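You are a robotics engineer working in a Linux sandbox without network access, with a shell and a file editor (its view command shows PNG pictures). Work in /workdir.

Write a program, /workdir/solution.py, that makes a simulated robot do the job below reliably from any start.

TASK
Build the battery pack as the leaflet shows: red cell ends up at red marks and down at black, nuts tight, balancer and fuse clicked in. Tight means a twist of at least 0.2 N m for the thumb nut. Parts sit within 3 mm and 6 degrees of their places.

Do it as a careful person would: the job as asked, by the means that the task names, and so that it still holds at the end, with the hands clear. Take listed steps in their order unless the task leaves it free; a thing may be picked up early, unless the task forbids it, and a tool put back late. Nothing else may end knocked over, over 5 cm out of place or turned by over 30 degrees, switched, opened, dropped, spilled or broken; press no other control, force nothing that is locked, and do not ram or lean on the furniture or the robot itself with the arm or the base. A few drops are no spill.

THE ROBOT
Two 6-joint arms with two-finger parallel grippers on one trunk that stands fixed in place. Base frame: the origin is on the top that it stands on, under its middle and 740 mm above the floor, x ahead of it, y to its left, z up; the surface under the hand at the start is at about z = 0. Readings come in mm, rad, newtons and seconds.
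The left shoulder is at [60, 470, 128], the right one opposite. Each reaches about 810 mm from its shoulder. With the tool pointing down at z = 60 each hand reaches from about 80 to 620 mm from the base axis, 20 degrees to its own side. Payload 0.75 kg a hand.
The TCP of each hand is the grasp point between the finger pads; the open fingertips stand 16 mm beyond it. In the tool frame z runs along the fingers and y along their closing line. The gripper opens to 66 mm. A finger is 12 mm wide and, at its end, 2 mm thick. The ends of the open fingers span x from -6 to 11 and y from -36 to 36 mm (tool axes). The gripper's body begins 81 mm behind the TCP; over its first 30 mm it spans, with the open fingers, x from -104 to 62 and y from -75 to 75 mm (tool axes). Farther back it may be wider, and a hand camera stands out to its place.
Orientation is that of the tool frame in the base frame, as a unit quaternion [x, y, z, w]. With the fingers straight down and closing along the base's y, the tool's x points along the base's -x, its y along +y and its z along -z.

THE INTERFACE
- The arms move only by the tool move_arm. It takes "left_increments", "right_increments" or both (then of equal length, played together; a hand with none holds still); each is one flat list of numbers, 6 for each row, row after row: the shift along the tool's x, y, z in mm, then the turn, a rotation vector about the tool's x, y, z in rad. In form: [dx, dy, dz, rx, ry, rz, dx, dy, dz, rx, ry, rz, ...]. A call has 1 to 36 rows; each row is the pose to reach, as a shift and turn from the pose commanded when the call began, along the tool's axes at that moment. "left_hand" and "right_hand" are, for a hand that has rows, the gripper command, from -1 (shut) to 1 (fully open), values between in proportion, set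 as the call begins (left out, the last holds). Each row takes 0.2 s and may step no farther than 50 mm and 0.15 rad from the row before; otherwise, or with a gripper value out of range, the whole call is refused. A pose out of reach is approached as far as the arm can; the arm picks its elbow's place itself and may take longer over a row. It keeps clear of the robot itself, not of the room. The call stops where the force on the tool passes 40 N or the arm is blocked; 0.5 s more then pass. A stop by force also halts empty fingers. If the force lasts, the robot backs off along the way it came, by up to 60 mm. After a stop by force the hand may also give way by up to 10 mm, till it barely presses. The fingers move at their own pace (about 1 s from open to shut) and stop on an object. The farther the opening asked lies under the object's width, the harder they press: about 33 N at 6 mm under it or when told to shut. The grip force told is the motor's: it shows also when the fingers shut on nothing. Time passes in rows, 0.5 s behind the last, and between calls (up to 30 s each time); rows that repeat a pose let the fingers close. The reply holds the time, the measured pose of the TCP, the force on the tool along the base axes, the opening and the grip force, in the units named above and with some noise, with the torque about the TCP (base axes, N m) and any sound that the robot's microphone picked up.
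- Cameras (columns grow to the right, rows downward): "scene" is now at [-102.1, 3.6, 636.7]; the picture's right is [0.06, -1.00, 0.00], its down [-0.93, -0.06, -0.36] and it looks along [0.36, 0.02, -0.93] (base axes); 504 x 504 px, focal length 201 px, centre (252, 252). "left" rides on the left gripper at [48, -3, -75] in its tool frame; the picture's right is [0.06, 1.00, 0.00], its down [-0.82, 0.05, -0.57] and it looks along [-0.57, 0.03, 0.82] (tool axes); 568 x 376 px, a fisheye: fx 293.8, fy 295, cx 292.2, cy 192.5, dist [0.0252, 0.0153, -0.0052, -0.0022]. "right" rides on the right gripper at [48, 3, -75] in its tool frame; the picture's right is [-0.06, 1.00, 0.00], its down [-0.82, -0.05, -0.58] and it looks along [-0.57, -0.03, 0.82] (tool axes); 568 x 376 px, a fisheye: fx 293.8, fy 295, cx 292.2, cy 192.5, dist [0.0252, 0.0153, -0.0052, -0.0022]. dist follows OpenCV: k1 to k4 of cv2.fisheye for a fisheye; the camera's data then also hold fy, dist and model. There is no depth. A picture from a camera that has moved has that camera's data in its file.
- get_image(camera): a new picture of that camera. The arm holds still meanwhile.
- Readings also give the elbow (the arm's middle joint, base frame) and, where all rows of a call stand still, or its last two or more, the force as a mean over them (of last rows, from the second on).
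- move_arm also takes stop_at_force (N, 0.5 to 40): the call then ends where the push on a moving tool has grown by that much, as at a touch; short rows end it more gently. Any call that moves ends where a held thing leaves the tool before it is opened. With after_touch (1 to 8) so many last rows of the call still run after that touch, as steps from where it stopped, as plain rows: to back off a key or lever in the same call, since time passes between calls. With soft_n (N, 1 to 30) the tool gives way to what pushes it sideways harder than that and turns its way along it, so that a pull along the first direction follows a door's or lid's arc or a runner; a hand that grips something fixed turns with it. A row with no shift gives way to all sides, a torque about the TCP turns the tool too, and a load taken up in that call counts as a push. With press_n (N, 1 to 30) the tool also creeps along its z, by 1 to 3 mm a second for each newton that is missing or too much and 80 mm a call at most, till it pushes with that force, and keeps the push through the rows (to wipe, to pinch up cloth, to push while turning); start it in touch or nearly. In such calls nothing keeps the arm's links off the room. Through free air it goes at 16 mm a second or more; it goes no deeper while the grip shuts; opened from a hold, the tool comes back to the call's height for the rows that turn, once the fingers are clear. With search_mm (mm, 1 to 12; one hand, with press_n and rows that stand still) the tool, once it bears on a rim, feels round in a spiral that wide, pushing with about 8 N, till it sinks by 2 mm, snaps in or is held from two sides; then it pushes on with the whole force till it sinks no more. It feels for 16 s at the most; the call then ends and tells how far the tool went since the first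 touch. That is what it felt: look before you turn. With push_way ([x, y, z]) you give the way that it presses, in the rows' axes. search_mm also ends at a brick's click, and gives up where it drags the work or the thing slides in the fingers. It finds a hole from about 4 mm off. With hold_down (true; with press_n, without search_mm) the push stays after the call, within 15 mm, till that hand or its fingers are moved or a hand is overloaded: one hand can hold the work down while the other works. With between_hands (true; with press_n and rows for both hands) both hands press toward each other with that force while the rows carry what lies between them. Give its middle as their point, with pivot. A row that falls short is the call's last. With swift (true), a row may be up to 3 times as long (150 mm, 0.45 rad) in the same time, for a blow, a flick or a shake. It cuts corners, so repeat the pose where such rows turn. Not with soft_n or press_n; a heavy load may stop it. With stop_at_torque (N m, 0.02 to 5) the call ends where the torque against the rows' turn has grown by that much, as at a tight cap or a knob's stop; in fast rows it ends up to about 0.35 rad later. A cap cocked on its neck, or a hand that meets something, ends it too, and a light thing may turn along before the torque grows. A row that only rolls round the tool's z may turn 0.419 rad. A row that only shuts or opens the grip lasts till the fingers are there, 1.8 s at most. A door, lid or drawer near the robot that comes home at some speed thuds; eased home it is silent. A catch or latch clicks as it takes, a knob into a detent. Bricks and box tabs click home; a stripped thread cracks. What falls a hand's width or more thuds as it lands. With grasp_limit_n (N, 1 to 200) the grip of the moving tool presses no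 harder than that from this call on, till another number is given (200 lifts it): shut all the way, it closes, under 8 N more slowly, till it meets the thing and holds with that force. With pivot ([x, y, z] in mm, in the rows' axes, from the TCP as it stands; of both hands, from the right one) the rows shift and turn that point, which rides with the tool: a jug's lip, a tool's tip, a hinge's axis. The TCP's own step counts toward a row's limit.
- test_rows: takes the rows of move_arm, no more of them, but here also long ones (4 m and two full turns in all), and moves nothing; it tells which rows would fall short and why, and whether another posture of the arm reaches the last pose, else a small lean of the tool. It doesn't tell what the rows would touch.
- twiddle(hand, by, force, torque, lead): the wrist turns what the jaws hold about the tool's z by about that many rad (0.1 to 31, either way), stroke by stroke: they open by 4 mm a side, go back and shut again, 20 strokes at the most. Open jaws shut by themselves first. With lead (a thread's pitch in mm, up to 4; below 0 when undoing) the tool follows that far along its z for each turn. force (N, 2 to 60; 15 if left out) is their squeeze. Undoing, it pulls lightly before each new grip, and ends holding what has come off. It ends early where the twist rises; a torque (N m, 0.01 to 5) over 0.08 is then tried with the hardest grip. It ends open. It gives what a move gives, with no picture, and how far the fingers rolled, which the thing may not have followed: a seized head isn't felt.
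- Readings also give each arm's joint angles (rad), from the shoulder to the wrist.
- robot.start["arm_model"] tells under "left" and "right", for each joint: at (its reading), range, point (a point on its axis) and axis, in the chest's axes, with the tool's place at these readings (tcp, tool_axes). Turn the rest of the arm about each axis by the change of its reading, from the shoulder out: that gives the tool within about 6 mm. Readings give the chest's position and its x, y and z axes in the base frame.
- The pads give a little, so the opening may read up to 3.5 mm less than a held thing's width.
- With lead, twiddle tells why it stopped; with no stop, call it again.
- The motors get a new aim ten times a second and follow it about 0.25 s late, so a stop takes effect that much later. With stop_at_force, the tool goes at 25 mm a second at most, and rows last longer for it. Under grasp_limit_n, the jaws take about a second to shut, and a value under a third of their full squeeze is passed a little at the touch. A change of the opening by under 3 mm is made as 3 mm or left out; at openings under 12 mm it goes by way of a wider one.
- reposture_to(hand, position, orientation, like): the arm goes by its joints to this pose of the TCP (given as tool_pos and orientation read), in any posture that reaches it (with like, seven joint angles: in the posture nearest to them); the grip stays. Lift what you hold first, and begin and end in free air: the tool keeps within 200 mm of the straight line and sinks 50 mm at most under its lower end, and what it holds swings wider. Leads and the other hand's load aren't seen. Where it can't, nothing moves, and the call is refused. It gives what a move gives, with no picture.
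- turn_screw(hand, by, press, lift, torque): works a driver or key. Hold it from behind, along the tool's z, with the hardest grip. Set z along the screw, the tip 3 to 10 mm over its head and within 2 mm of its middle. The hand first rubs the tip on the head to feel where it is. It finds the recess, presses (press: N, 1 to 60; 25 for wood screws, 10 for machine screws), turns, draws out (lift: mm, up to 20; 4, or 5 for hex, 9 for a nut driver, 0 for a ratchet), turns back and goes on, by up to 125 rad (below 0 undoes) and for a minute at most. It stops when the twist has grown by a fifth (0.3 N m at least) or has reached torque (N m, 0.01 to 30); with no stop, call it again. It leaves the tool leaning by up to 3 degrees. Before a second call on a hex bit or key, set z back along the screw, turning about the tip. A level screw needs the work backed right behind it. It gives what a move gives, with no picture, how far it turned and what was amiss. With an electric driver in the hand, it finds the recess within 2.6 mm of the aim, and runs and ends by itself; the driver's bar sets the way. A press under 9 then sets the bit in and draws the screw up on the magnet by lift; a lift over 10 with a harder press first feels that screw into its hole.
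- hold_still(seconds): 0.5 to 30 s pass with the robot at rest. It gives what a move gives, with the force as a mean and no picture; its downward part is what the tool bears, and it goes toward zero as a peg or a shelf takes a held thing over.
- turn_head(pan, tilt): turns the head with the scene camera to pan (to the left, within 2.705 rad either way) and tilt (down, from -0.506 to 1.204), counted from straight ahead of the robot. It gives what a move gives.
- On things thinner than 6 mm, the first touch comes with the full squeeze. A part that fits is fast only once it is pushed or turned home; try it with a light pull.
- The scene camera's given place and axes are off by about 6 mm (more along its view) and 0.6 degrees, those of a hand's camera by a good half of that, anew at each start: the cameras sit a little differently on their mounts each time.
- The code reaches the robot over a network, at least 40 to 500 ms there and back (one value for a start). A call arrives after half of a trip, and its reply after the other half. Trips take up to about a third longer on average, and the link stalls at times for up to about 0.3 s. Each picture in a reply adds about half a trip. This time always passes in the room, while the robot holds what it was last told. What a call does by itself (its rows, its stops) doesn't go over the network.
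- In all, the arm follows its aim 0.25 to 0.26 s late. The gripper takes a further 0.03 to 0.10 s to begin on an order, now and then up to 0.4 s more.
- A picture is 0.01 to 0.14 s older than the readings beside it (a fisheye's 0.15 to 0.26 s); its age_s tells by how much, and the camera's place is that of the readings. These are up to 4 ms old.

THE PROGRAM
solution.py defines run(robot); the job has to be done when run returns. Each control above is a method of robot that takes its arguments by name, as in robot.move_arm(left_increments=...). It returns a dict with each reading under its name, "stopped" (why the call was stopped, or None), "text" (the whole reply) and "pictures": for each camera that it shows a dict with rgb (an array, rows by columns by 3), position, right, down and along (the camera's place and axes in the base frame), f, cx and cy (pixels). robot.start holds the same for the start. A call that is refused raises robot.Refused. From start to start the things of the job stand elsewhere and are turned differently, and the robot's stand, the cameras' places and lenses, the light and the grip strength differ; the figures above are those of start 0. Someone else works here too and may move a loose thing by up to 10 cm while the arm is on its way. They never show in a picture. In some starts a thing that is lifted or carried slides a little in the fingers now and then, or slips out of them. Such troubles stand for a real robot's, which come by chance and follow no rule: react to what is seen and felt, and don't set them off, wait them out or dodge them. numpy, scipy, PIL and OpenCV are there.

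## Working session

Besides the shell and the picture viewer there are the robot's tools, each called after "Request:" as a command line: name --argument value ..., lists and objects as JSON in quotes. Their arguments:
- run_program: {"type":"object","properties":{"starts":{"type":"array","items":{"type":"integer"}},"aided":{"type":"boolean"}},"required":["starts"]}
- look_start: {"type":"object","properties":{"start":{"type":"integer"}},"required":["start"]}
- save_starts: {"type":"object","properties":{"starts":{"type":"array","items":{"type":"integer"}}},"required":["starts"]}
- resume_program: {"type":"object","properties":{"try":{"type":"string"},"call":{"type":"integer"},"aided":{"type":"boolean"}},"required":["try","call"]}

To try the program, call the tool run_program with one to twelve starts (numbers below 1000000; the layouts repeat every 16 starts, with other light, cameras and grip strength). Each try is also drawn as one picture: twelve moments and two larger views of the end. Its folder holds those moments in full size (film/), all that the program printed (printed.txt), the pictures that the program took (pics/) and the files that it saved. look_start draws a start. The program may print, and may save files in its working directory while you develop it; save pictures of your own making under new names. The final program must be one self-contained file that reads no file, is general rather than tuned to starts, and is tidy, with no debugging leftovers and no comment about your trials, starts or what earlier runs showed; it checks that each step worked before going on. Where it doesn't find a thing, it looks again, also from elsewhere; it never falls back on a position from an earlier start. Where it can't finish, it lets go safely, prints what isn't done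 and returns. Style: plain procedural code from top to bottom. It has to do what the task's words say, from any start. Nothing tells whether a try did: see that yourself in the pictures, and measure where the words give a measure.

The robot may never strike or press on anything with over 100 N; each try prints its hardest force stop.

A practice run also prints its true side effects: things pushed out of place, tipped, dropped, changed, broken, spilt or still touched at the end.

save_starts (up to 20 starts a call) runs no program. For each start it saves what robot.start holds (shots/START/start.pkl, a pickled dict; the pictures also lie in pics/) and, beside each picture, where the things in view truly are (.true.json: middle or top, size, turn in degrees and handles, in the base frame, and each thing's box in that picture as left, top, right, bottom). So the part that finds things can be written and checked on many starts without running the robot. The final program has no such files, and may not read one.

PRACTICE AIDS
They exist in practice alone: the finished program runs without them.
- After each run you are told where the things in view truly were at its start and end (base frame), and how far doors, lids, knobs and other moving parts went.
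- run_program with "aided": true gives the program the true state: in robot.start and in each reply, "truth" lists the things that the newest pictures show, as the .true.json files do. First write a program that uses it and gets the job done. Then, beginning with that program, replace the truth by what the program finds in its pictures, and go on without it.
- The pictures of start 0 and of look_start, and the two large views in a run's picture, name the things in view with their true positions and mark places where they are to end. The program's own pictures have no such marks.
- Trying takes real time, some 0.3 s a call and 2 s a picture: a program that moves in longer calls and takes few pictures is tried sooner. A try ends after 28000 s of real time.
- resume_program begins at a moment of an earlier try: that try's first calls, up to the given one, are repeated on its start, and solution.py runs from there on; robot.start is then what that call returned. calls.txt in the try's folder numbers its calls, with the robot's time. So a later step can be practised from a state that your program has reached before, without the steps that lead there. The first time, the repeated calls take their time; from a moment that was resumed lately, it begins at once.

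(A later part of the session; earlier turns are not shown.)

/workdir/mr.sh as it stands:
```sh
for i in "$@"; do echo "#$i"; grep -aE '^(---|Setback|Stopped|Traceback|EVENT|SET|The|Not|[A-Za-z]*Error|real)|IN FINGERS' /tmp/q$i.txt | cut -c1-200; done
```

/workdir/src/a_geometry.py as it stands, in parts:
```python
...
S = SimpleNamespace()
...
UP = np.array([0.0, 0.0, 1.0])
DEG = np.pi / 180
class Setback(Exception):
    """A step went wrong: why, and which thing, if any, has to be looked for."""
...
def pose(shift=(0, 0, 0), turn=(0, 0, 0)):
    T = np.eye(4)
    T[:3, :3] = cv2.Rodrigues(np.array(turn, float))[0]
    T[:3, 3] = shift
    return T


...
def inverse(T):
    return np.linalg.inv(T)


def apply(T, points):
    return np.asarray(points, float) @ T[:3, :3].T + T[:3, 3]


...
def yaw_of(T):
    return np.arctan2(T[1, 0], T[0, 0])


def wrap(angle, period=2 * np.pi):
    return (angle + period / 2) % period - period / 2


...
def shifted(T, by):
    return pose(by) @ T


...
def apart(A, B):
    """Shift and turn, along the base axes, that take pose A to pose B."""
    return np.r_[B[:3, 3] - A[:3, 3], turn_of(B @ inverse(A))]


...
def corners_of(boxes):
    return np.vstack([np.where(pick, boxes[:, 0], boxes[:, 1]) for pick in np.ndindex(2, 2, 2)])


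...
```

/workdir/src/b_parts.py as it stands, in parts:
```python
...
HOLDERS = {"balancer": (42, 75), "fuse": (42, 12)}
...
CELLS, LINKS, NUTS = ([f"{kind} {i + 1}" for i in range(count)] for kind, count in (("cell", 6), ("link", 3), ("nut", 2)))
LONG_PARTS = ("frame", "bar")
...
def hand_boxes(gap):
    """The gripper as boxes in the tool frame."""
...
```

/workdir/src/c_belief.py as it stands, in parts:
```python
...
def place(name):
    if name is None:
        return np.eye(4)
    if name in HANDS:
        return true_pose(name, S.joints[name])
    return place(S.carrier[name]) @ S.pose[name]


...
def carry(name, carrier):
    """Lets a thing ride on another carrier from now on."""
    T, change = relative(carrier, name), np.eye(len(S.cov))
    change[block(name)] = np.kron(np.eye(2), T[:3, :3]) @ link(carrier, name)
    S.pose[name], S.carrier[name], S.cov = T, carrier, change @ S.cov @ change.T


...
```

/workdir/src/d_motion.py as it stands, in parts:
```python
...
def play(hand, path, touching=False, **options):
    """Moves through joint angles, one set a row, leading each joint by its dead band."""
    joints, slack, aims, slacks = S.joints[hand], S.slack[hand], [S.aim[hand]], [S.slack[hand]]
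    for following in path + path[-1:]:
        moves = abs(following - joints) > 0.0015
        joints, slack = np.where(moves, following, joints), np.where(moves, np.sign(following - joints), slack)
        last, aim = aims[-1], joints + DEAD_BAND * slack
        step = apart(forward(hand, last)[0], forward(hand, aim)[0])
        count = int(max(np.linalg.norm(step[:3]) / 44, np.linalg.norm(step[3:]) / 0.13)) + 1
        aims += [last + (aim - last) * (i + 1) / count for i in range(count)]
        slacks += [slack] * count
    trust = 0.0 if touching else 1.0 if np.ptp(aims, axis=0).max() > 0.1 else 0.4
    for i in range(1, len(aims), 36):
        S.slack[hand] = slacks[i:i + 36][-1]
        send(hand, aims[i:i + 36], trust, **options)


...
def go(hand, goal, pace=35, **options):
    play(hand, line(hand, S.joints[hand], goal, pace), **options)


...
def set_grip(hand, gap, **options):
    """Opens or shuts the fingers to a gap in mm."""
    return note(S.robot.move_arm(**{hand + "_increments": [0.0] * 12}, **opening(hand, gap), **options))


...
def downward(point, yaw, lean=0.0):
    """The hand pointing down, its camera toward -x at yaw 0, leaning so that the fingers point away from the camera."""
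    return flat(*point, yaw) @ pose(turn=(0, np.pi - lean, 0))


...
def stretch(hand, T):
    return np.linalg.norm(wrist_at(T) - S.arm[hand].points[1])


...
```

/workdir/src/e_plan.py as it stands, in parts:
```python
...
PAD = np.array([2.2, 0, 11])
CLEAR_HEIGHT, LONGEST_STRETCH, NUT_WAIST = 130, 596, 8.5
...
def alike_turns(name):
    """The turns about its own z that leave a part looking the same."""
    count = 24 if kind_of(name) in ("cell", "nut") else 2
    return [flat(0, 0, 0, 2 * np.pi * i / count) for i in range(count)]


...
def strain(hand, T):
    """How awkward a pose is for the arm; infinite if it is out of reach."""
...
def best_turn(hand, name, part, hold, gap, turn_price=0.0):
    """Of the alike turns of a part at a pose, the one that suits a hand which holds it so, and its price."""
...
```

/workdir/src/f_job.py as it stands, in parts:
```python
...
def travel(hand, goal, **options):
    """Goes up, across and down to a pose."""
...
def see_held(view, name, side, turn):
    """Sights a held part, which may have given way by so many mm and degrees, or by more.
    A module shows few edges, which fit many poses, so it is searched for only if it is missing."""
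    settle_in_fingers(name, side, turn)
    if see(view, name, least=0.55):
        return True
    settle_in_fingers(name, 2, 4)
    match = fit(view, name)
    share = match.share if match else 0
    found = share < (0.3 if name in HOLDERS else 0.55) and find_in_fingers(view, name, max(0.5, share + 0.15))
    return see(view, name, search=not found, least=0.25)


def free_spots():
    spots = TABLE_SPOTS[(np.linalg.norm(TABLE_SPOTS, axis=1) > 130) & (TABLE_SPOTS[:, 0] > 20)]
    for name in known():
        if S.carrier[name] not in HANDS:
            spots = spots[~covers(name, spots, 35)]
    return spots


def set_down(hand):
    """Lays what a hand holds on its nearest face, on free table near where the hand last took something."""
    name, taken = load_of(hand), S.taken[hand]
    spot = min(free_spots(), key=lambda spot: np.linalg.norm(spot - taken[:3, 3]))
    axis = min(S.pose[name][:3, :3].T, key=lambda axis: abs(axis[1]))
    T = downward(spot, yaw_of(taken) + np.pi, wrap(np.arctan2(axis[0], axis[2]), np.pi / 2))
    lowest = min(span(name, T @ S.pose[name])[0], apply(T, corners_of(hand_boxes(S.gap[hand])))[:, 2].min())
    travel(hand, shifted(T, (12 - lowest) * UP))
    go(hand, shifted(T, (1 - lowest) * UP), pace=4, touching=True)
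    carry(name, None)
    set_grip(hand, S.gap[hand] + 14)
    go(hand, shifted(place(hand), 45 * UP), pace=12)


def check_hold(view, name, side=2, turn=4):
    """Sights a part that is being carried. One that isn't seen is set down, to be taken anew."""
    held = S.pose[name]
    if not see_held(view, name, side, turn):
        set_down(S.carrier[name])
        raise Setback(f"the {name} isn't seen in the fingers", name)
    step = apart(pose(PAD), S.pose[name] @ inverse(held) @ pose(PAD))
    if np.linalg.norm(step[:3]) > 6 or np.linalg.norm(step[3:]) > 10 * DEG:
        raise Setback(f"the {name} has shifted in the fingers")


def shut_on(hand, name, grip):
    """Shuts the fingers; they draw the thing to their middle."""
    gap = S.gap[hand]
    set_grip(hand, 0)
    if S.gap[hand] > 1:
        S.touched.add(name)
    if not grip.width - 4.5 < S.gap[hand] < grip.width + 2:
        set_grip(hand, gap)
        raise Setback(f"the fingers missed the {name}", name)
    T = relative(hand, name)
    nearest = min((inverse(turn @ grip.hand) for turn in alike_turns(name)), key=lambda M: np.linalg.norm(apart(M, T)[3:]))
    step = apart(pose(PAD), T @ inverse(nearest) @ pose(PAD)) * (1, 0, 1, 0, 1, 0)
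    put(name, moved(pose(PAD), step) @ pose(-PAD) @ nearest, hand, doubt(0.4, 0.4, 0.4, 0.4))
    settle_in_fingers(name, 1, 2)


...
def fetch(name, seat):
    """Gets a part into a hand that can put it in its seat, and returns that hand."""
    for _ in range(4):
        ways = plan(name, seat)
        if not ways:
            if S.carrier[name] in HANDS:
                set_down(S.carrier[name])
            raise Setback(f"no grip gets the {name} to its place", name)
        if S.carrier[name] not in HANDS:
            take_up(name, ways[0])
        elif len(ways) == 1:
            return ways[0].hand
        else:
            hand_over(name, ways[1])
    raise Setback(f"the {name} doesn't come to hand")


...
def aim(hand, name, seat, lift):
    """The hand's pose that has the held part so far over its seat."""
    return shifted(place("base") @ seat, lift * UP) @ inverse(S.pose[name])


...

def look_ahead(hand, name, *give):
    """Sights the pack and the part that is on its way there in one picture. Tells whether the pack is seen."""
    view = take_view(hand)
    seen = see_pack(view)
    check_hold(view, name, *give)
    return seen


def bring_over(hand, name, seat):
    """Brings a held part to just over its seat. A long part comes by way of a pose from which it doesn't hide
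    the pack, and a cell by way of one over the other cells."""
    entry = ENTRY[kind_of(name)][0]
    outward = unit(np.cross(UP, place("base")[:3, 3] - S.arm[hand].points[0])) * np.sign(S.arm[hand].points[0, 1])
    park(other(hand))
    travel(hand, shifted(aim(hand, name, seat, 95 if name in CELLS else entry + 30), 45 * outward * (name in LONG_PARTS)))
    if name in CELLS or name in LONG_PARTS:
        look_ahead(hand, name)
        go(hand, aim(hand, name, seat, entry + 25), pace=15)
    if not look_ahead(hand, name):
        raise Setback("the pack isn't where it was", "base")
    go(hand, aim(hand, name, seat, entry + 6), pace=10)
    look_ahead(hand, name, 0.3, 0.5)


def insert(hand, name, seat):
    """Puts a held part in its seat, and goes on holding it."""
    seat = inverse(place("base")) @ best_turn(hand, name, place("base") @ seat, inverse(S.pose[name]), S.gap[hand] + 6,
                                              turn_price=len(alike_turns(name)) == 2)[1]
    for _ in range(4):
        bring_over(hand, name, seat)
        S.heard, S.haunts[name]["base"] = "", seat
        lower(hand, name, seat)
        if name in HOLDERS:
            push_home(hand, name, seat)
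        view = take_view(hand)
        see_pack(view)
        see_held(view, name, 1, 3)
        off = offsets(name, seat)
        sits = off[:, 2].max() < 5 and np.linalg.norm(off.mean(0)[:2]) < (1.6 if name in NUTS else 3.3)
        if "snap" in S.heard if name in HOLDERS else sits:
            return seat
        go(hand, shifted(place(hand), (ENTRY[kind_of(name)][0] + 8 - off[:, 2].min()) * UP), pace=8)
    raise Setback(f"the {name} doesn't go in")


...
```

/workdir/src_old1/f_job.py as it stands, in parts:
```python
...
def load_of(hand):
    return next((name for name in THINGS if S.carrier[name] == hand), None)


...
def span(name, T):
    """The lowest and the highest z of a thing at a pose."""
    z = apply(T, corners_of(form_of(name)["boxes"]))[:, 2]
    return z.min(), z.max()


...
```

```bash
cd /workdir; export OMP_NUM_THREADS=1; python3 - <<'EOF'
p='src/f_job.py'; s=open(p).read()
old=s[s.index('def set_down'):s.index('def shut_on')]
new='''def set_down(hand):
    """Lays what a hand holds on its nearest face, on free table near where the hand last took something."""
    name, taken = load_of(hand), S.taken[hand]
    axis = min(S.pose[name][:3, :3].T, key=lambda axis: abs(axis[1]))
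    T = downward((0, 0, 0), yaw_of(taken) + np.pi, wrap(np.arctan2(axis[0], axis[2]), np.pi / 2))
    lowest = min(span(name, T @ S.pose[name])[0], apply(T, corners_of(hand_boxes(S.gap[hand])))[:, 2].min())
    poses = [shifted(T, spot + (1 - lowest) * UP) for spot in free_spots()]
    T = min(poses, key=lambda T: np.linalg.norm((T - taken)[:2, 3]) + 10 * max(0, stretch(hand, shifted(T, CLEAR_HEIGHT * UP)) - 580))
    travel(hand, shifted(T, 12 * UP))
    go(hand, T, pace=4, touching=True)
    carry(name, None)
    set_grip(hand, S.gap[hand] + 14)
    go(hand, shifted(place(hand), 45 * UP), pace=12)


def check_hold(view, name, side=2, turn=4):
    """Sights a part that is being carried. One that isn't seen is set down, to be taken anew,
    and so is a nut that has shifted, since it can only be turned about the hand's own axis."""
    held = S.pose[name]
    seen = see_held(view, name, side, turn)
    step = apart(pose(PAD), S.pose[name] @ inverse(held) @ pose(PAD))
    if not seen or np.linalg.norm(step[:3]) > 6 or np.linalg.norm(step[3:]) > 10 * DEG:
        if not seen or name in NUTS:
            set_down(S.carrier[name])
        raise Setback(f"the {name} has shifted in the fingers", name)


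'''
s=s.replace(old,new)
open(p,'w').write(s)
EOF
cat > mq.sh <<'EOF'
export OMP_NUM_THREADS=1
( python3 -u mock.py 5 14 shift:balancer:2:29:100 shift:fuse:2:-29:100 > /tmp/q1.txt 2>&1;  LAST=9 python3 -u mock.py 1 7 shift:link:0:-29:100  > /tmp/q2.txt 2>&1 ) & (LAST=12 python3 -u mock.py 7 11 shift:nut:3:25:100 > /tmp/q4.txt 2>&1; LAST=7 python3 -u mock.py 9 6 shift:frame:0:60:100 > /tmp/q3.txt 2>&1; ); wait
EOF
bash mq.sh; bash mr.sh 1 2 3 4
```

```text
Still running in the background as job /tmp/bash_jobs.1000/0ecc306e13cc (pid 11380).
```

```bash
cd /workdir; bash mr.sh 1 2 3 4
```

```text
#1
--- 0 balancer
EVENT shift:balancer:2:29:100
Setback: the balancer has shifted in the fingers
Setback: the balancer doesn't go in
Setback: step [  3.9 -18.1 -87.7  -0.3  -0.5  -0.3]
Setback: the balancer doesn't go in
Setback: the balancer doesn't go in
Setback: the balancer doesn't go in
Setback: the balancer doesn't go in
Setback: the balancer doesn't go in
Stopped: the balancer doesn't go in. Not done: balancer, fuse
SET DOWN right balancer
Setback: step [ -10.9 -110.4  -12.7    0.4   -0.8   -1.1]
SET DOWN right balancer
Setback: step [  8.8 -99.9 -35.2   0.4  -0.8  -1.1]
SET DOWN right balancer
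Setback: step [ 20.  -90.4 -48.5   0.4  -0.8  -1.1]
SET DOWN right balancer
Setback: step [ 21.8 -89.4 -48.    0.4  -0.7  -1.1]
SET DOWN right balancer
Setback: step [ 21.8 -89.3 -47.8   0.4  -0.7  -1.1]
SET DOWN right balancer
Setback: step [ 21.7 -89.4 -47.9   0.4  -0.7  -1.1]
SET DOWN right balancer
Setback: step [ 21.8 -89.3 -47.8   0.4  -0.7  -1.1]
SET DOWN right balancer
Setback: step [ 21.7 -89.4 -47.9   0.4  -0.7  -1.1]
The hands aren't clear: step [ 21.7 -89.4 -47.9   0.4  -0.7  -1.1]
real 411 calls 538
#2
--- 0 link
EVENT shift:link:0:-29:100
Setback: the link 1 has shifted in the fingers
--- 1 link
Traceback (most recent call last):
KeyError: 'bar'
real 61 calls 54
#3
--- 0 frame
EVENT shift:frame:0:60:100
   <18> IN FINGERS frame True [ 3.8 -0.   0.1 -0.1 62.2  0.2] (30.9s)
Setback: the frame has shifted in the fingers
SET DOWN left frame
Setback: no grip gets the frame to its place
Setback: the frame isn't found
Setback: the frame isn't found
Setback: the frame isn't found
#4
--- 0 nut
EVENT shift:nut:3:25:100
SET DOWN right nut 1
Setback: the nut 1 has shifted in the fingers
Traceback (most recent call last):
KeyError: 'balancer'
real 91 calls 103
```

```bash
cd /workdir; kill -- -$(cat /tmp/bash_jobs.1000/0ecc306e13cc/pid); grep -av offsets /tmp/q1.txt | sed -n '/EVENT/,$p' | cut -c1-170 | grep -avE '(base|frame|bar):' | head -40;  grep -av offsets /tmp/q1.txt | grep -a -B8 -A6 'Setback: step' | head -30 | cut -c1-170;  grep -av offsets /tmp/q3.txt | sed -n '/EVENT/,$p' | cut -c1-170 | head -24
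```

```text
EVENT shift:balancer:2:29:100
   [15] move r r4  t=27.8 p=[300.2, -182.3, 173.6] F=[0, 0, 0] gap=12.8  
   <16> balancer: 0.25 NOT SEEN step [ 0.  0. -0.  0. -0. -0.] (0.6s)
   <16> balancer: 0.48  step [-0.4 -5.8 -3.3 -0.2 -0.   0.4] (0.6s)
Setback: the balancer has shifted in the fingers
   [17] move r r36  t=36.8 p=[181.2, 33.4, 176.9] F=[0, 0, 0] gap=12.8  
   [18] move r r9  t=39.4 p=[167.3, 59.3, 101.0] F=[0, 0, 0] gap=12.8  
   <19> balancer: 0.49 NOT SEEN step [ 0.  0.  0.  0. -0. -0.] (0.7s)
   <19> balancer: 0.49  step [ 0.  -1.4 -1.1 -0.2  0.1  0. ] (0.7s)
   [20] move r r4  t=42.0 p=[167.6, 58.8, 76.9] F=[0, 0, 0] gap=12.8  
   <21> balancer: 0.47 NOT SEEN step [-0. -0.  0. -0.  0.  0.] (0.1s)
   <21> balancer: 0.47  step [-0.   0.1 -0.2 -0.1  0.1  0. ] (0.8s)
   [22] move r r2  t=44.2 p=[167.3, 59.6, 76.1] F=[0, 0, 0] gap=12.8  
   [23] move r r2  t=45.4 p=[167.3, 59.6, 76.1] F=[0, 0, 0] gap=12.8  
   [24] move r r2  t=46.6 p=[167.3, 59.6, 76.1] F=[0, 0, 0] gap=12.8  
   [25] move r r4  t=48.2 p=[167.2, 59.0, 70.0] F=[0, 0, 0] gap=12.8  
   [26] move r r4  t=49.8 p=[167.2, 59.1, 60.0] F=[0, 0, 0] gap=12.8  
   [27] move r r2  t=51.0 p=[167.2, 59.1, 59.4] F=[0, 0, 0] gap=12.8  
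   [28] move r r2 {'press_n': 16, 'search_mm': 4, 'push_way': [0.010011558684797082, 0.0020140156991022037, 0.9999478548571742]} t=52.2 p=[167.2, 59.1, 59.4] F=[0, 0, 0] 
   [29] move r r2 {'press_n': 23, 'search_mm': 4, 'push_way': [0.010011558684797082, 0.0020140156991022037, 0.9999478548571742]} t=53.4 p=[167.2, 59.1, 59.4] F=[0, 0, 0] 
   [30] move r r2 {'press_n': 30, 'search_mm': 4, 'push_way': [0.010011558684797082, 0.0020140156991022037, 0.9999478548571742]} t=54.6 p=[167.2, 59.1, 59.4] F=[0, 0, 0] 
   <31> balancer: 0.51 NOT SEEN step [-0. -0.  0. -0.  0. -0.] (0.6s)
   <31> balancer: 0.51  step [-0.1 -0.5  0.1 -1.1  0.1  0. ] (0.7s)
   [32] move r r4  t=57.2 p=[167.0, 57.2, 71.4] F=[0, 0, 0] gap=12.8  
   [33] move r r11  t=60.2 p=[167.8, 58.2, 96.4] F=[0, 0, 0] gap=12.8  
   <34> balancer: 0.55 NOT SEEN step [ 0.  0.  0.  0. -0.  0.] (0.7s)
   <34> balancer: 0.56  step [ 0.1 -3.8  1.1 -9.6  0.1 -0.2] (0.7s)
   [35] move r r3  t=62.6 p=[169.7, 62.4, 77.3] F=[0, 0, 0] gap=12.8  
   <36> balancer: 0.58  step [ 0.1 -0.9  0.3 -2.2  0.  -0. ] (0.2s)
   [37] move r r2  t=64.8 p=[167.1, 64.5, 76.1] F=[0, 0, 0] gap=12.8  
   [38] move r r4  t=66.4 p=[167.0, 63.9, 70.2] F=[0, 0, 0] gap=12.8  
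   [39] move r r4  t=68.0 p=[167.3, 63.9, 60.2] F=[0, 0, 0] gap=12.8  
   [40] move r r2  t=69.2 p=[167.3, 63.9, 58.8] F=[0, 0, 0] gap=12.8  
   [41] move r r2 {'press_n': 16, 'search_mm': 4, 'push_way': [0.23384772730566386, 0.004424525673861288, 0.9722631660237551]} t=70.4 p=[167.3, 63.9, 58.8] F=[0, 0, 0] ga
   [42] move r r2 {'press_n': 23, 'search_mm': 4, 'push_way': [0.23384772730566386, 0.004424525673861288, 0.9722631660237551]} t=71.6 p=[167.3, 63.9, 58.8] F=[0, 0, 0] ga
   [43] move r r2 {'press_n': 30, 'search_mm': 4, 'push_way': [0.23384772730566386, 0.004424525673861288, 0.9722631660237551]} t=72.8 p=[167.3, 63.9, 58.8] F=[0, 0, 0] ga
   <44> balancer: 0.73  step [ 0.3 -3.5  1.9 -9.1 -0.4 -0.3] (0.7s)
   [45] move r r4  t=75.4 p=[167.4, 63.4, 85.0] F=[0, 0, 0] gap=12.8  
   [46] move r r9  t=78.0 p=[158.4, 42.9, 87.5] F=[0, 0, 0] gap=12.8  
   <47> balancer: 1.00  step [-0.1 -2.3  1.5 -6.5  0.2 -0. ] (0.7s)
   [87] move r r2 {'press_n': 16, 'search_mm': 4, 'push_way': [0.33034861189382475, -0.03301025882408891, 0.9432815684789931]} t=131.2 p=[160.8, 47.1, 83.9] F=[0, 0, 0] g
   <88> base: 0.95  step [-0.  0.  0.  0.  0.  0.] (0.3s)
   <88> frame: 0.86  step [-0. -0. -0. -0.  0.  0.] (0.2s)
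   <88> bar: 0.81  step [ 0.  0. -0.  0. -0.  0.] (0.7s)
   <88> balancer: 1.00  step [-0.1  0.1 -0.   0.   0.1  0. ] (0.7s)
   [89] move r r2  t=133.4 p=[160.8, 47.0, 83.9] F=[0, 0, 0] gap=12.8  
Setback: the balancer doesn't go in
   [90] move r r36  t=141.4 p=[135.5, 50.7, 83.7] F=[0, 0, 0] gap=12.8  
Setback: step [  3.9 -18.1 -87.7  -0.3  -0.5  -0.3]
   [91] move r r34  t=149.0 p=[111.1, 53.6, 89.1] F=[0, 0, 0] gap=12.8  
   <92> base: 0.88  step [ 7.7 -5.2  2.6 -0.9 -2.6 -2.5] (1.4s)
   <92> frame: out of sight
   <92> bar: out of sight
   <92> balancer: 1.00  step [ 0.1 -0.1  0.1 -0.2 -0.2 -0.1] (0.5s)
   [93] move r r11  t=153.0 p=[106.5, 54.5, 86.7] F=[0, 0, 0] gap=12.8  
--
   <529> frame: out of sight
   <529> bar: out of sight
   <529> balancer: 1.00  step [ 0. -0. -0. -0. -0. -0.] (0.5s)
   [530] move r r2  t=834.4 p=[108.5, 54.1, 87.4] F=[0, 0, 0] gap=12.8  
Setback: the balancer doesn't go in
Stopped: the balancer doesn't go in. Not done: balancer, fuse
SET DOWN right balancer
   [531] move r r36  t=842.4 p=[243.5, 21.4, 119.5] F=[0, 0, 0] gap=12.8  
Setback: step [ -10.9 -110.4  -12.7    0.4   -0.8   -1.1]
SET DOWN right balancer
   [532] move r r36  t=850.4 p=[243.7, 21.7, 115.8] F=[0, 0, 0] gap=12.8  
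Setback: step [  8.8 -99.9 -35.2   0.4  -0.8  -1.1]
SET DOWN right balancer
   [533] move r r36  t=858.4 p=[241.5, 22.3, 117.9] F=[0, 0, 0] gap=12.8  
EVENT shift:frame:0:60:100
   [17] move l r5  t=31.4 p=[13.9, 171.7, 145.6] F=[0, 0, 0] gap=31.5  
   <18> frame: 0.04 NOT SEEN step [ 0. -0.  0.  0. -0.  0.] (0.8s)
   <18> IN FINGERS frame True [ 3.8 -0.   0.1 -0.1 62.2  0.2] (30.9s)
   <18> frame: 0.97  step [ 0.1 -0.9  2.5 -2.3  0.1  0.1] (0.2s)
Setback: the frame has shifted in the fingers
SET DOWN left frame
   [19] move l r19  t=37.0 p=[29.8, 167.7, 136.3] F=[0, 0, 0] gap=31.5  
   [20] move l r4  t=38.6 p=[29.7, 167.8, 124.4] F=[0, 0, 0] gap=31.5  
   [21] move l r2 {'left_hand': np.float64(0.3787878787878789)} t=39.8 p=[29.7, 167.8, 124.4] F=[0, 0, 0] gap=45.5  
   [22] move l r5  t=41.6 p=[29.5, 167.4, 169.3] F=[0, 0, 0] gap=45.5  
Setback: no grip gets the frame to its place
   [23] move l r19 {'left_hand': 1.0} t=46.2 p=[35.0, 176.9, 146.7] F=[0, 0, 0] gap=66.0  
   <24> cell tray: 1.00  step [ 4.7  0.1 -1.1 -0.3 -1.1  0.5] (0.5s)
   <24> frame: 0.03 NOT SEEN step [ 0. -0.  0.  0.  0. -0.] (0.7s)
   [25] move l r25  t=53.0 p=[233.3, 381.4, 198.0] F=[0, 0, 0] gap=66.0  
   <26> FIND frame 0 [    0.     0. -5000.] (3.7s)
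   [27] move l r25 {'left_hand': 1.0} t=59.8 p=[48.2, 181.1, 249.8] F=[0, 0, 0] gap=66.0  
   <28> cell tray: 0.98  step [ 0.4 -0.8 -0.6  0.  -0.1  0.1] (0.6s)
   <28> FIND frame 0 [    0.     0. -5000.] (5.7s)
   [29] move l r10 {'left_hand': 1.0} t=63.6 p=[87.7, 269.5, 249.1] F=[0, 0, 0] gap=66.0  
   <30> cell tray: 1.00  step [ 0.1  0.  -0.1  0.  -0.  -0. ] (0.6s)
   <30> FIND frame 0 [    0.     0. -5000.] (5.7s)
   [31] move l r16 {'left_hand': 1.0} t=68.6 p=[268.2, 271.8, 248.7] F=[0, 0, 0] gap=66.0  
```

```bash
cd /workdir; export OMP_NUM_THREADS=1; python3 - <<'EOF'
p='src/f_job.py'; s=open(p).read()
s=s.replace('''    A module shows few edges, which fit many poses, so it is searched for only if it is missing."""''','''    The fuse shows few and faint edges, which fit many poses, so it is searched for only if it is missing."""''')
s=s.replace("(0.3 if name in HOLDERS else 0.55)",'(0.3 if name == "fuse" else 0.55)')
s=s.replace('''    axis = min(S.pose[name][:3, :3].T, key=lambda axis: abs(axis[1]))
    T = downward((0, 0, 0), yaw_of(taken) + np.pi, wrap(np.arctan2(axis[0], axis[2]), np.pi / 2))
''','''    x, _, z = S.pose[name][:3, 2 if abs(S.pose[name][1, 2]) < 0.7 else 1]
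    T = downward((0, 0, 0), yaw_of(taken) + np.pi, wrap(np.arctan2(x, z), np.pi if name in LONG_PARTS else np.pi / 2))
''')
s=s.replace('''def look_ahead(hand, name, *give):''','''def look_ahead(hand, name, seat, *give):''')
s=s.replace('''    check_hold(view, name, *give)
    return seen''','''    check_hold(view, name, *give)
    if strain(hand, aim(hand, name, seat, 0)) == np.inf:
        raise Setback(f"the {hand} hand doesn't reach with the {name}")
    return seen''')
s=s.replace("look_ahead(hand, name)","look_ahead(hand, name, seat)").replace("look_ahead(hand, name, 0.3, 0.5)","look_ahead(hand, name, seat, 0.3, 0.5)")
s=s.replace('''    seat = inverse(place("base")) @ best_turn(hand, name, place("base") @ seat, inverse(S.pose[name]), S.gap[hand] + 6,
                                              turn_price=len(alike_turns(name)) == 2)[1]
    for _ in range(4):
        bring_over''','''    for _ in range(4):
        price, goal = best_turn(hand, name, place("base") @ seat, inverse(S.pose[name]), S.gap[hand] + 6,
                                turn_price=len(alike_turns(name)) == 2)
        if price == np.inf:
            break
        seat = inverse(place("base")) @ goal
        bring_over''')
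open(p,'w').write(s)
p='src/d_motion.py'; s=open(p).read()
s=s.replace("count = int(max(np.linalg.norm(step[:3]) / 44, np.linalg.norm(step[3:]) / 0.13)) + 1","count = int(max(np.linalg.norm(step[:3]) / 44, np.linalg.norm(step[3:]) / 0.13, abs(aim - last).max() / 0.25)) + 1")
open(p,'w').write(s)
EOF
cat > mq.sh <<'EOF'
export OMP_NUM_THREADS=1
( timeout 500 python3 -u mock.py 5 14 shift:balancer:2:29:100 shift:fuse:2:-29:100 > /tmp/q1.txt 2>&1 ) & (LAST=7 timeout 250 python3 -u mock.py 9 6 shift:frame:0:60:100 > /tmp/q3.txt 2>&1; LAST=7 timeout 250 python3 -u mock.py 4 6 shift:frame:0:-29:100 > /tmp/q4.txt 2>&1; ); wait
EOF
bash mq.sh; bash mr.sh 1 3 4
```

```text
#1
--- 0 balancer
EVENT shift:balancer:2:29:100
   <16> IN FINGERS balancer True [ 1.7  0.   1.9  0.  28.8  0.1] (27.4s)
Setback: the balancer has shifted in the fingers
--- 1 fuse
EVENT shift:fuse:2:-29:100
Setback: the fuse doesn't go in
Setback: the fuse isn't seen in the other hand
Setback: the fuse isn't seen in the other hand
Setback: the fuse isn't seen in the other hand
Setback: the fuse isn't seen in the other hand
Setback: the fuse isn't seen in the other hand
Setback: the fuse isn't seen in the other hand
Setback: the fuse isn't seen in the other hand
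Stopped: the fuse isn't seen in the other hand. Not done: fuse
SET DOWN right fuse
real 199 calls 139
#3
--- 0 frame
EVENT shift:frame:0:60:100
   <18> IN FINGERS frame True [ 3.8 -0.   0.1 -0.1 62.2  0.2] (32.2s)
Setback: the frame has shifted in the fingers
SET DOWN left frame
Setback: no grip gets the frame to its place
Traceback (most recent call last):
KeyError: 'balancer'
real 99 calls 58
#4
--- 0 frame
EVENT shift:frame:0:-29:100
Setback: the frame has shifted in the fingers
Traceback (most recent call last):
KeyError: 'bar'
real 40 calls 38
```

```bash
cd /workdir; grep -av offsets /tmp/q1.txt | sed -n '/EVENT shift:fuse/,$p' | cut -c1-150 | grep -avE '(base|frame|bar):' | head -60
```

```text
EVENT shift:fuse:2:-29:100
   [37] move r r4  t=63.8 p=[306.3, -246.7, 165.6] F=[0, 0, 0] gap=10.8  
   <38> fuse: 0.52 NOT SEEN step [-0.  0.  0.  0.  0. -0.] (0.4s)
   <38> fuse: 0.52  step [-0.1  2.5  1.4 -0.1  0.1 -0.2] (0.5s)
   [39] move r r17  t=69.0 p=[181.1, -42.8, 88.0] F=[0, 0, 0] gap=10.8  
   <40> fuse: 0.51 NOT SEEN step [ 0.  0. -0.  0. -0. -0.] (0.5s)
   <40> fuse: 0.51  step [ 0.  -0.6  1.7 -0.1  0.   0.1] (0.6s)
   [41] move r r4  t=71.6 p=[180.3, -41.7, 61.8] F=[0, 0, 0] gap=10.8  
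   <42> fuse: 0.49 NOT SEEN step [ 0.  0. -0.  0. -0.  0.] (0.1s)
   <42> fuse: 0.51  step [ 0.  -0.1  0.4  0.1  0.   0.1] (0.7s)
   [43] move r r2  t=73.8 p=[180.5, -40.7, 60.3] F=[0, 0, 0] gap=10.8  
   [44] move r r4  t=75.4 p=[180.3, -41.6, 54.3] F=[0, 0, 0] gap=10.8  
   [45] move r r4  t=77.0 p=[180.2, -41.5, 44.3] F=[0, 0, 0] gap=10.8  
   [46] move r r2  t=78.2 p=[180.2, -41.4, 43.9] F=[0, 0, 0] gap=10.8  
   [47] move r r2 {'press_n': 16, 'search_mm': 4, 'push_way': [0.0024001030409545937, 0.0019965871857605677, 0.9999951265606261]} t=79.4 p=[180.2, -41
   [48] move r r2 {'press_n': 23, 'search_mm': 4, 'push_way': [0.0024001030409545937, 0.0019965871857605677, 0.9999951265606261]} t=80.6 p=[180.2, -41
   [49] move r r2 {'press_n': 30, 'search_mm': 4, 'push_way': [0.0024001030409545937, 0.0019965871857605677, 0.9999951265606261]} t=81.8 p=[180.2, -41
   <50> fuse: 0.49 NOT SEEN step [ 0.  0.  0.  0. -0.  0.] (0.6s)
   <50> fuse: 0.56  step [ 0.1 -1.4  0.8 -3.4 -0.2  0.1] (0.6s)
   [51] move r r4  t=84.4 p=[179.7, -44.1, 56.7] F=[0, 0, 0] gap=10.8  
   [52] move r r11  t=87.4 p=[177.6, -42.9, 80.4] F=[0, 0, 0] gap=10.8  
   <53> fuse: 0.44 NOT SEEN step [ 0. -0.  0. -0. -0. -0.] (0.6s)
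   <53> fuse: 0.49  step [ 0.   1.2 -0.   3.6 -0.1 -0. ] (0.7s)
   [54] move r r4  t=90.0 p=[180.2, -41.2, 60.6] F=[0, 0, 0] gap=10.8  
   <55> fuse: 0.49 NOT SEEN step [ 0.  0. -0.  0. -0.  0.] (0.2s)
   <55> fuse: 0.54  step [ 0.  -0.1  0.3  0.  -0.   0.1] (0.7s)
   [56] move r r2  t=92.2 p=[180.3, -40.1, 59.3] F=[0, 0, 0] gap=10.8  
   [57] move r r4  t=93.8 p=[180.0, -41.0, 53.3] F=[0, 0, 0] gap=10.8  
   [58] move r r4  t=95.4 p=[179.9, -40.9, 43.3] F=[0, 0, 0] gap=10.8  
   [59] move r r2  t=96.6 p=[180.0, -40.3, 43.3] F=[0, 0, 0] gap=10.8  
   [60] move r r2 {'press_n': 16, 'search_mm': 4, 'push_way': [-0.0012224007014547704, -0.0014017170795945896, 0.9999982704613815]} t=97.8 p=[180.0, -
   [61] move r r2 {'press_n': 23, 'search_mm': 4, 'push_way': [-0.0012224007014547704, -0.0014017170795945896, 0.9999982704613815]} t=99.0 p=[180.0, -
   [62] move r r2 {'press_n': 30, 'search_mm': 4, 'push_way': [-0.0012224007014547704, -0.0014017170795945896, 0.9999982704613815]} t=100.2 p=[180.0, 
   <63> fuse: 0.51 NOT SEEN step [ 0.  0.  0.  0. -0. -0.] (0.6s)
   <63> fuse: 0.53  step [-0.1 -1.4  0.4 -4.1  0.1  0.2] (0.7s)
   [64] move r r4  t=102.8 p=[179.4, -42.9, 56.2] F=[0, 0, 0] gap=10.8  
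   [65] move r r11  t=105.8 p=[178.3, -42.8, 80.0] F=[0, 0, 0] gap=10.8  
   <66> fuse: 0.50 NOT SEEN step [ 0.  0.  0.  0. -0.  0.] (0.7s)
   <66> fuse: 0.51  step [-0.1  1.2 -0.   3.9  0.2  0.4] (0.7s)
   [67] move r r4  t=108.4 p=[180.3, -41.0, 60.1] F=[0, 0, 0] gap=10.8  
   <68> fuse: 0.48 NOT SEEN step [ 0. -0.  0. -0.  0. -0.] (0.1s)
   <68> fuse: 0.48  step [-0.   0.   0.1  0.1 -0.  -0.1] (0.7s)
   [69] move r r2  t=110.6 p=[180.5, -40.0, 59.0] F=[0, 0, 0] gap=10.8  
   [70] move r r4  t=112.2 p=[180.3, -41.0, 52.9] F=[0, 0, 0] gap=10.8  
   [71] move r r4  t=113.8 p=[180.2, -40.9, 42.9] F=[0, 0, 0] gap=10.8  
   [72] move r r2  t=115.0 p=[180.3, -40.4, 42.9] F=[0, 0, 0] gap=10.8  
   [73] move r r2 {'press_n': 16, 'search_mm': 4, 'push_way': [0.00039711553856776707, 0.003889176169878204, 0.9999923582747863]} t=116.2 p=[180.3, -4
   [74] move r r2 {'press_n': 23, 'search_mm': 4, 'push_way': [0.00039711553856776707, 0.003889176169878204, 0.9999923582747863]} t=117.4 p=[180.3, -4
   [75] move r r2 {'press_n': 30, 'search_mm': 4, 'push_way': [0.00039711553856776707, 0.003889176169878204, 0.9999923582747863]} t=118.6 p=[180.3, -4
   <76> fuse: 0.51 NOT SEEN step [0. 0. 0. 0. 0. 0.] (0.6s)
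   <76> fuse: 0.54  step [ 0.1 -1.2  0.3 -3.7 -0.1 -0.2] (0.6s)
   [77] move r r4  t=121.2 p=[179.8, -43.1, 55.9] F=[0, 0, 0] gap=10.8  
   [78] move r r11  t=124.2 p=[178.3, -42.6, 79.7] F=[0, 0, 0] gap=10.8  
   <79> fuse: 0.47 NOT SEEN step [ 0.  0. -0. -0.  0. -0.] (0.6s)
   <79> fuse: 0.46  step [-0.  -0.7 -0.2 -2.6  0.  -0. ] (0.6s)
   [80] move r r3  t=126.6 p=[179.9, -42.3, 59.9] F=[0, 0, 0] gap=10.8  
   <81> fuse: 0.47 NOT SEEN step [ 0.  0.  0. -0.  0. -0.] (0.4s)
   <81> fuse: 0.48  step [-0.  -0.4  0.  -0.9  0.1  0.1] (0.5s)
   [82] move r r2  t=128.8 p=[180.0, -41.6, 58.7] F=[0, 0, 0] gap=10.8  
   [83] move r r4  t=130.4 p=[179.7, -42.6, 52.6] F=[0, 0, 0] gap=10.8  
```

```bash
cd /workdir; ls; wc -l src/*.py; cat build.py; cat hooks.py; cat dev1.py
```

```text
__pycache__
an1.py
an10.py
an11.py
an2.py
an3.py
an4.py
an5.py
an6.py
an7.py
an8.py
an9.pkl
an9.py
ba0.py
brief.sh
build.py
cal.py
cal2.py
cal3.pkl
cal3.py
cal3b.py
cal4.pkl
cal4.py
cal5.pkl
cal5.py
dev.py
dev1.py
exp1.py
exp10.py
exp2.py
exp3.py
exp4.py
exp5.py
exp6.py
exp7.py
exp8.py
exp9.py
fing.py
fing2.py
gs.py
hooks.py
kin.py
lf.py
lf2.py
lib.py
mock.py
mont.py
mq.sh
mr.sh
mv.py
pics
rect.py
runs
sh.sh
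short.py
shots
show.py
solution.py
src
src_old1
src_old2
src_old3
src_old4
src_old5
src_old6
src_old7
src_old8
src_old9
st.py
start0
t1.py
t10.py
t11.py
t12.py
t13.py
t13b.py
t14.py
t15.py
t16.py
t17.py
t18.py
t19.py
t2.py
t20.py
t21.py
t22.py
t23.py
t24.py
t25.py
t26.py
t27.py
t28.py
t29.py
t3.py
t30.py
t31.py
t32.py
t33.py
t34.py
t35.py
t36.py
t37.py
t38.py
t39.py
t4.py
t40.py
t41.py
t42.py
t43.py
t5.py
t6.py
t7.py
t8.py
t9.py
tv.py
v
views.py
z.py
  291 src/a_geometry.py
   88 src/b_parts.py
  376 src/c_belief.py
  205 src/d_motion.py
  182 src/e_plan.py
  735 src/f_job.py
 1877 total
import sys,glob
parts=sorted(glob.glob('/workdir/src/[a-y]_*.py'))
text=''.join(open(p).read() for p in parts)
for extra in sys.argv[1:]: text+='\n\n'+open(extra).read()
open('/workdir/solution.py','w').write(text)
# ---- development hooks
import pickle,time,os,sys,traceback,glob
np.set_printoptions(precision=1,suppress=True,linewidth=200)
DEV=SimpleNamespace(calls=0,views=[],log=[],t0=time.time(),truth=None,quiet=False)
def snapshot(): return {k:(dict(v) if isinstance(v,dict) else v.copy() if isinstance(v,np.ndarray) else v) for k,v in vars(S).items() if k not in('robot','reply')}
def mark(tag):
    pickle.dump((DEV.calls,snapshot()),open(f'mark_{tag}.pkl','wb')); print(f'== mark {tag} call {DEV.calls} t={S.reply.get("time_s")} real={time.time()-DEV.t0:.0f}')
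def restore(path,robot):
    DEV.calls,st=pickle.load(open(path,"rb")); S.pushed=set(); vars(S).update(st); vars(S).setdefault('taken',{h:downward(aside(h),0) for h in HANDS}); S.robot=robot; note(robot.start)
def resume(robot):
    """restores the newest mark whose readings match this start; returns its tag"""
    for path in sorted(glob.glob('/workdir/runs/*/mark_*.pkl'),key=os.path.getmtime,reverse=True):
        st=pickle.load(open(path,'rb'))[1]
        if 'read' in st: continue
        S.arm=st['arm']
        if all(np.linalg.norm(forward(h,st['joints'][h])[0][:3,3]-robot.start[h+'_tool_pos'])<2.5 for h in HANDS):
            print('resumed',path); restore(path,robot); return path.split('mark_')[1][:-4]
    raise RuntimeError('no mark '+str([robot.start[h+'_tool_pos'] for h in HANDS])+str(len(glob.glob('/workdir/runs/*/mark_*.pkl'))))
def six(d): return np.r_[d[:3],d[3:]/DEG]
class Spy:
    def __init__(s,r): s.r=r; s.start=r.start; s.Refused=r.Refused
    def __getattr__(s,n):
        f=getattr(s.r,n)
        def g(**k):
            if time.time()-DEV.t0>4200: raise TimeoutError('dev limit')
            out=f(**k); DEV.calls+=1
            if out.get('truth'): DEV.truth=out['truth']
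            if n!='get_image':
                h='left' if 'left_increments' in k or k.get('hand')=='left' else 'right'
                opts={a:b for a,b in k.items() if not a.endswith('increments')}
                extra=[l for l in out['text'].split('\n') if not l.startswith(('left','right','time','chest','head'))]
                DEV.log.append((DEV.calls,n,k,{a:b for a,b in out.items() if a!='pictures'}))
                print(f"   [{DEV.calls}] {n[:4]} {h[0]} r{len(k.get(h+'_increments',[]))//6} {opts or ''} t={out['time_s']} p={out[h+'_tool_pos']} F={out[h+'_contact_force']} gap={out[h+'_finger_gap']} {out['stopped'] or ''} {' '.join(extra)[:300]}")
            return out
        return g
_make_view=make_view
def make_view(source,picture):
    v=_make_view(source,picture); v['n']=DEV.calls
    os.makedirs('views',exist_ok=True); v['file']=f'views/{DEV.calls:04d}{source[0]}.pkl'
    pickle.dump((source,picture,snapshot(),DEV.truth),open(v['file'],'wb'))
    return v
_see=see;_fit=fit
def fit(view,name,search=True):
    r=_fit(view,name,search); DEV.share=r.share if r else None; return r
def see(view,name,*a,**k):
    if not view.get('said'): view['said']=1; h=view['camera'][:-7]; h in HANDS and print(f"   <{view['n']}> {h} offsets",S.pose[h]/DEG)
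    before=relative(view['camera'],name); t=time.time(); r=_see(view,name,*a,**k)
    d=apart(np.eye(4),inverse(before)@relative(view['camera'],name))
    if DEV.share is not None: print(f"   <{view['n']}> {name}: {DEV.share:.2f} {'' if r else 'NOT SEEN'} step {six(d)} ({time.time()-t:.1f}s)")
    else: print(f"   <{view['n']}> {name}: out of sight")
    pickle.dump((dict(S.pose),dict(S.carrier)),open(view['file']+'.after','wb'))
    return r
_fif=find_in_fingers
def find_in_fingers(view,name,least):
    before=S.pose[name]; t=time.time(); r=_fif(view,name,least); print(f"   <{view['n']}> IN FINGERS {name} {r} {six(apart(pose(PAD),S.pose[name]@inverse(before)@pose(PAD)))} ({time.time()-t:.1f}s)"); return r
_set_down=set_down
def set_down(hand):
    print('SET DOWN',hand,load_of(hand)); _set_down(hand)
def guarded(body):
    def run(robot):
        try: body(Spy(robot))
        except Exception: traceback.print_exc(file=sys.stdout)
        finally:
            pickle.dump(DEV.log,open('calls.pkl','wb')); print(' '*1900); print('real',round(time.time()-DEV.t0),'calls',DEV.calls)
    return run
def tell(kinds):
    out=[]
    for t in DEV.truth or []:
        if t.get('name') in kinds: out.append(f"{t['name'].split()[-1]} {t['centre']} {t['foot_top_z']} {t['yaw']} {t['tilt']}")
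    if out: print('  TRUE','; '.join(out).replace('.0',''))
_do_step=do_step
def do_step(kind,seat):
    DEV.step=getattr(DEV,'step',-1)+1
    print('---',DEV.step,kind); _do_step(kind,seat); mark(DEV.step)
    if kind in('nut','tight nuts','balancer','fuse'): tell(('thumb nut','pack base','clamp bar','balancer module','fuse'))
_turn_nut=turn_nut
def turn_nut(hand,nut,angle,pace,twist):
    if pace<0.1: tell(('thumb nut','pack base'))
    r=_turn_nut(hand,nut,angle,pace,twist)
    print(f"TURN {nut} lim {twist:.2f} stop {r} twist {S.reply[hand+'_wrist_torque'][2]-np.mean(S.friction[hand] or [0]):.2f} count {S.pose[nut][2,3]:.2f}"); return r
_seen_height=seen_height
def seen_height(view,nut):
    h=_seen_height(view,nut); print(f'HEIGHT {h} {S.pose[nut][2,3]:.1f}'); return h
_find=find
def find(view,name,*a,**k):
    t=time.time(); r=_find(view,name,*a,**k); print(f"   <{view['n']}> FIND {name} {r} {place(name)[:3,3]} ({time.time()-t:.1f}s)"); return r
_run=run
def body(robot):
    if robot.start['time_s']==0: return _run(robot)
    global begin,survey,STEPS
    DEV.step=int(resume(robot)); begin=lambda r:None; survey=lambda:None; STEPS=STEPS[DEV.step+1:]
    _run(robot)
run=guarded(body)
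```

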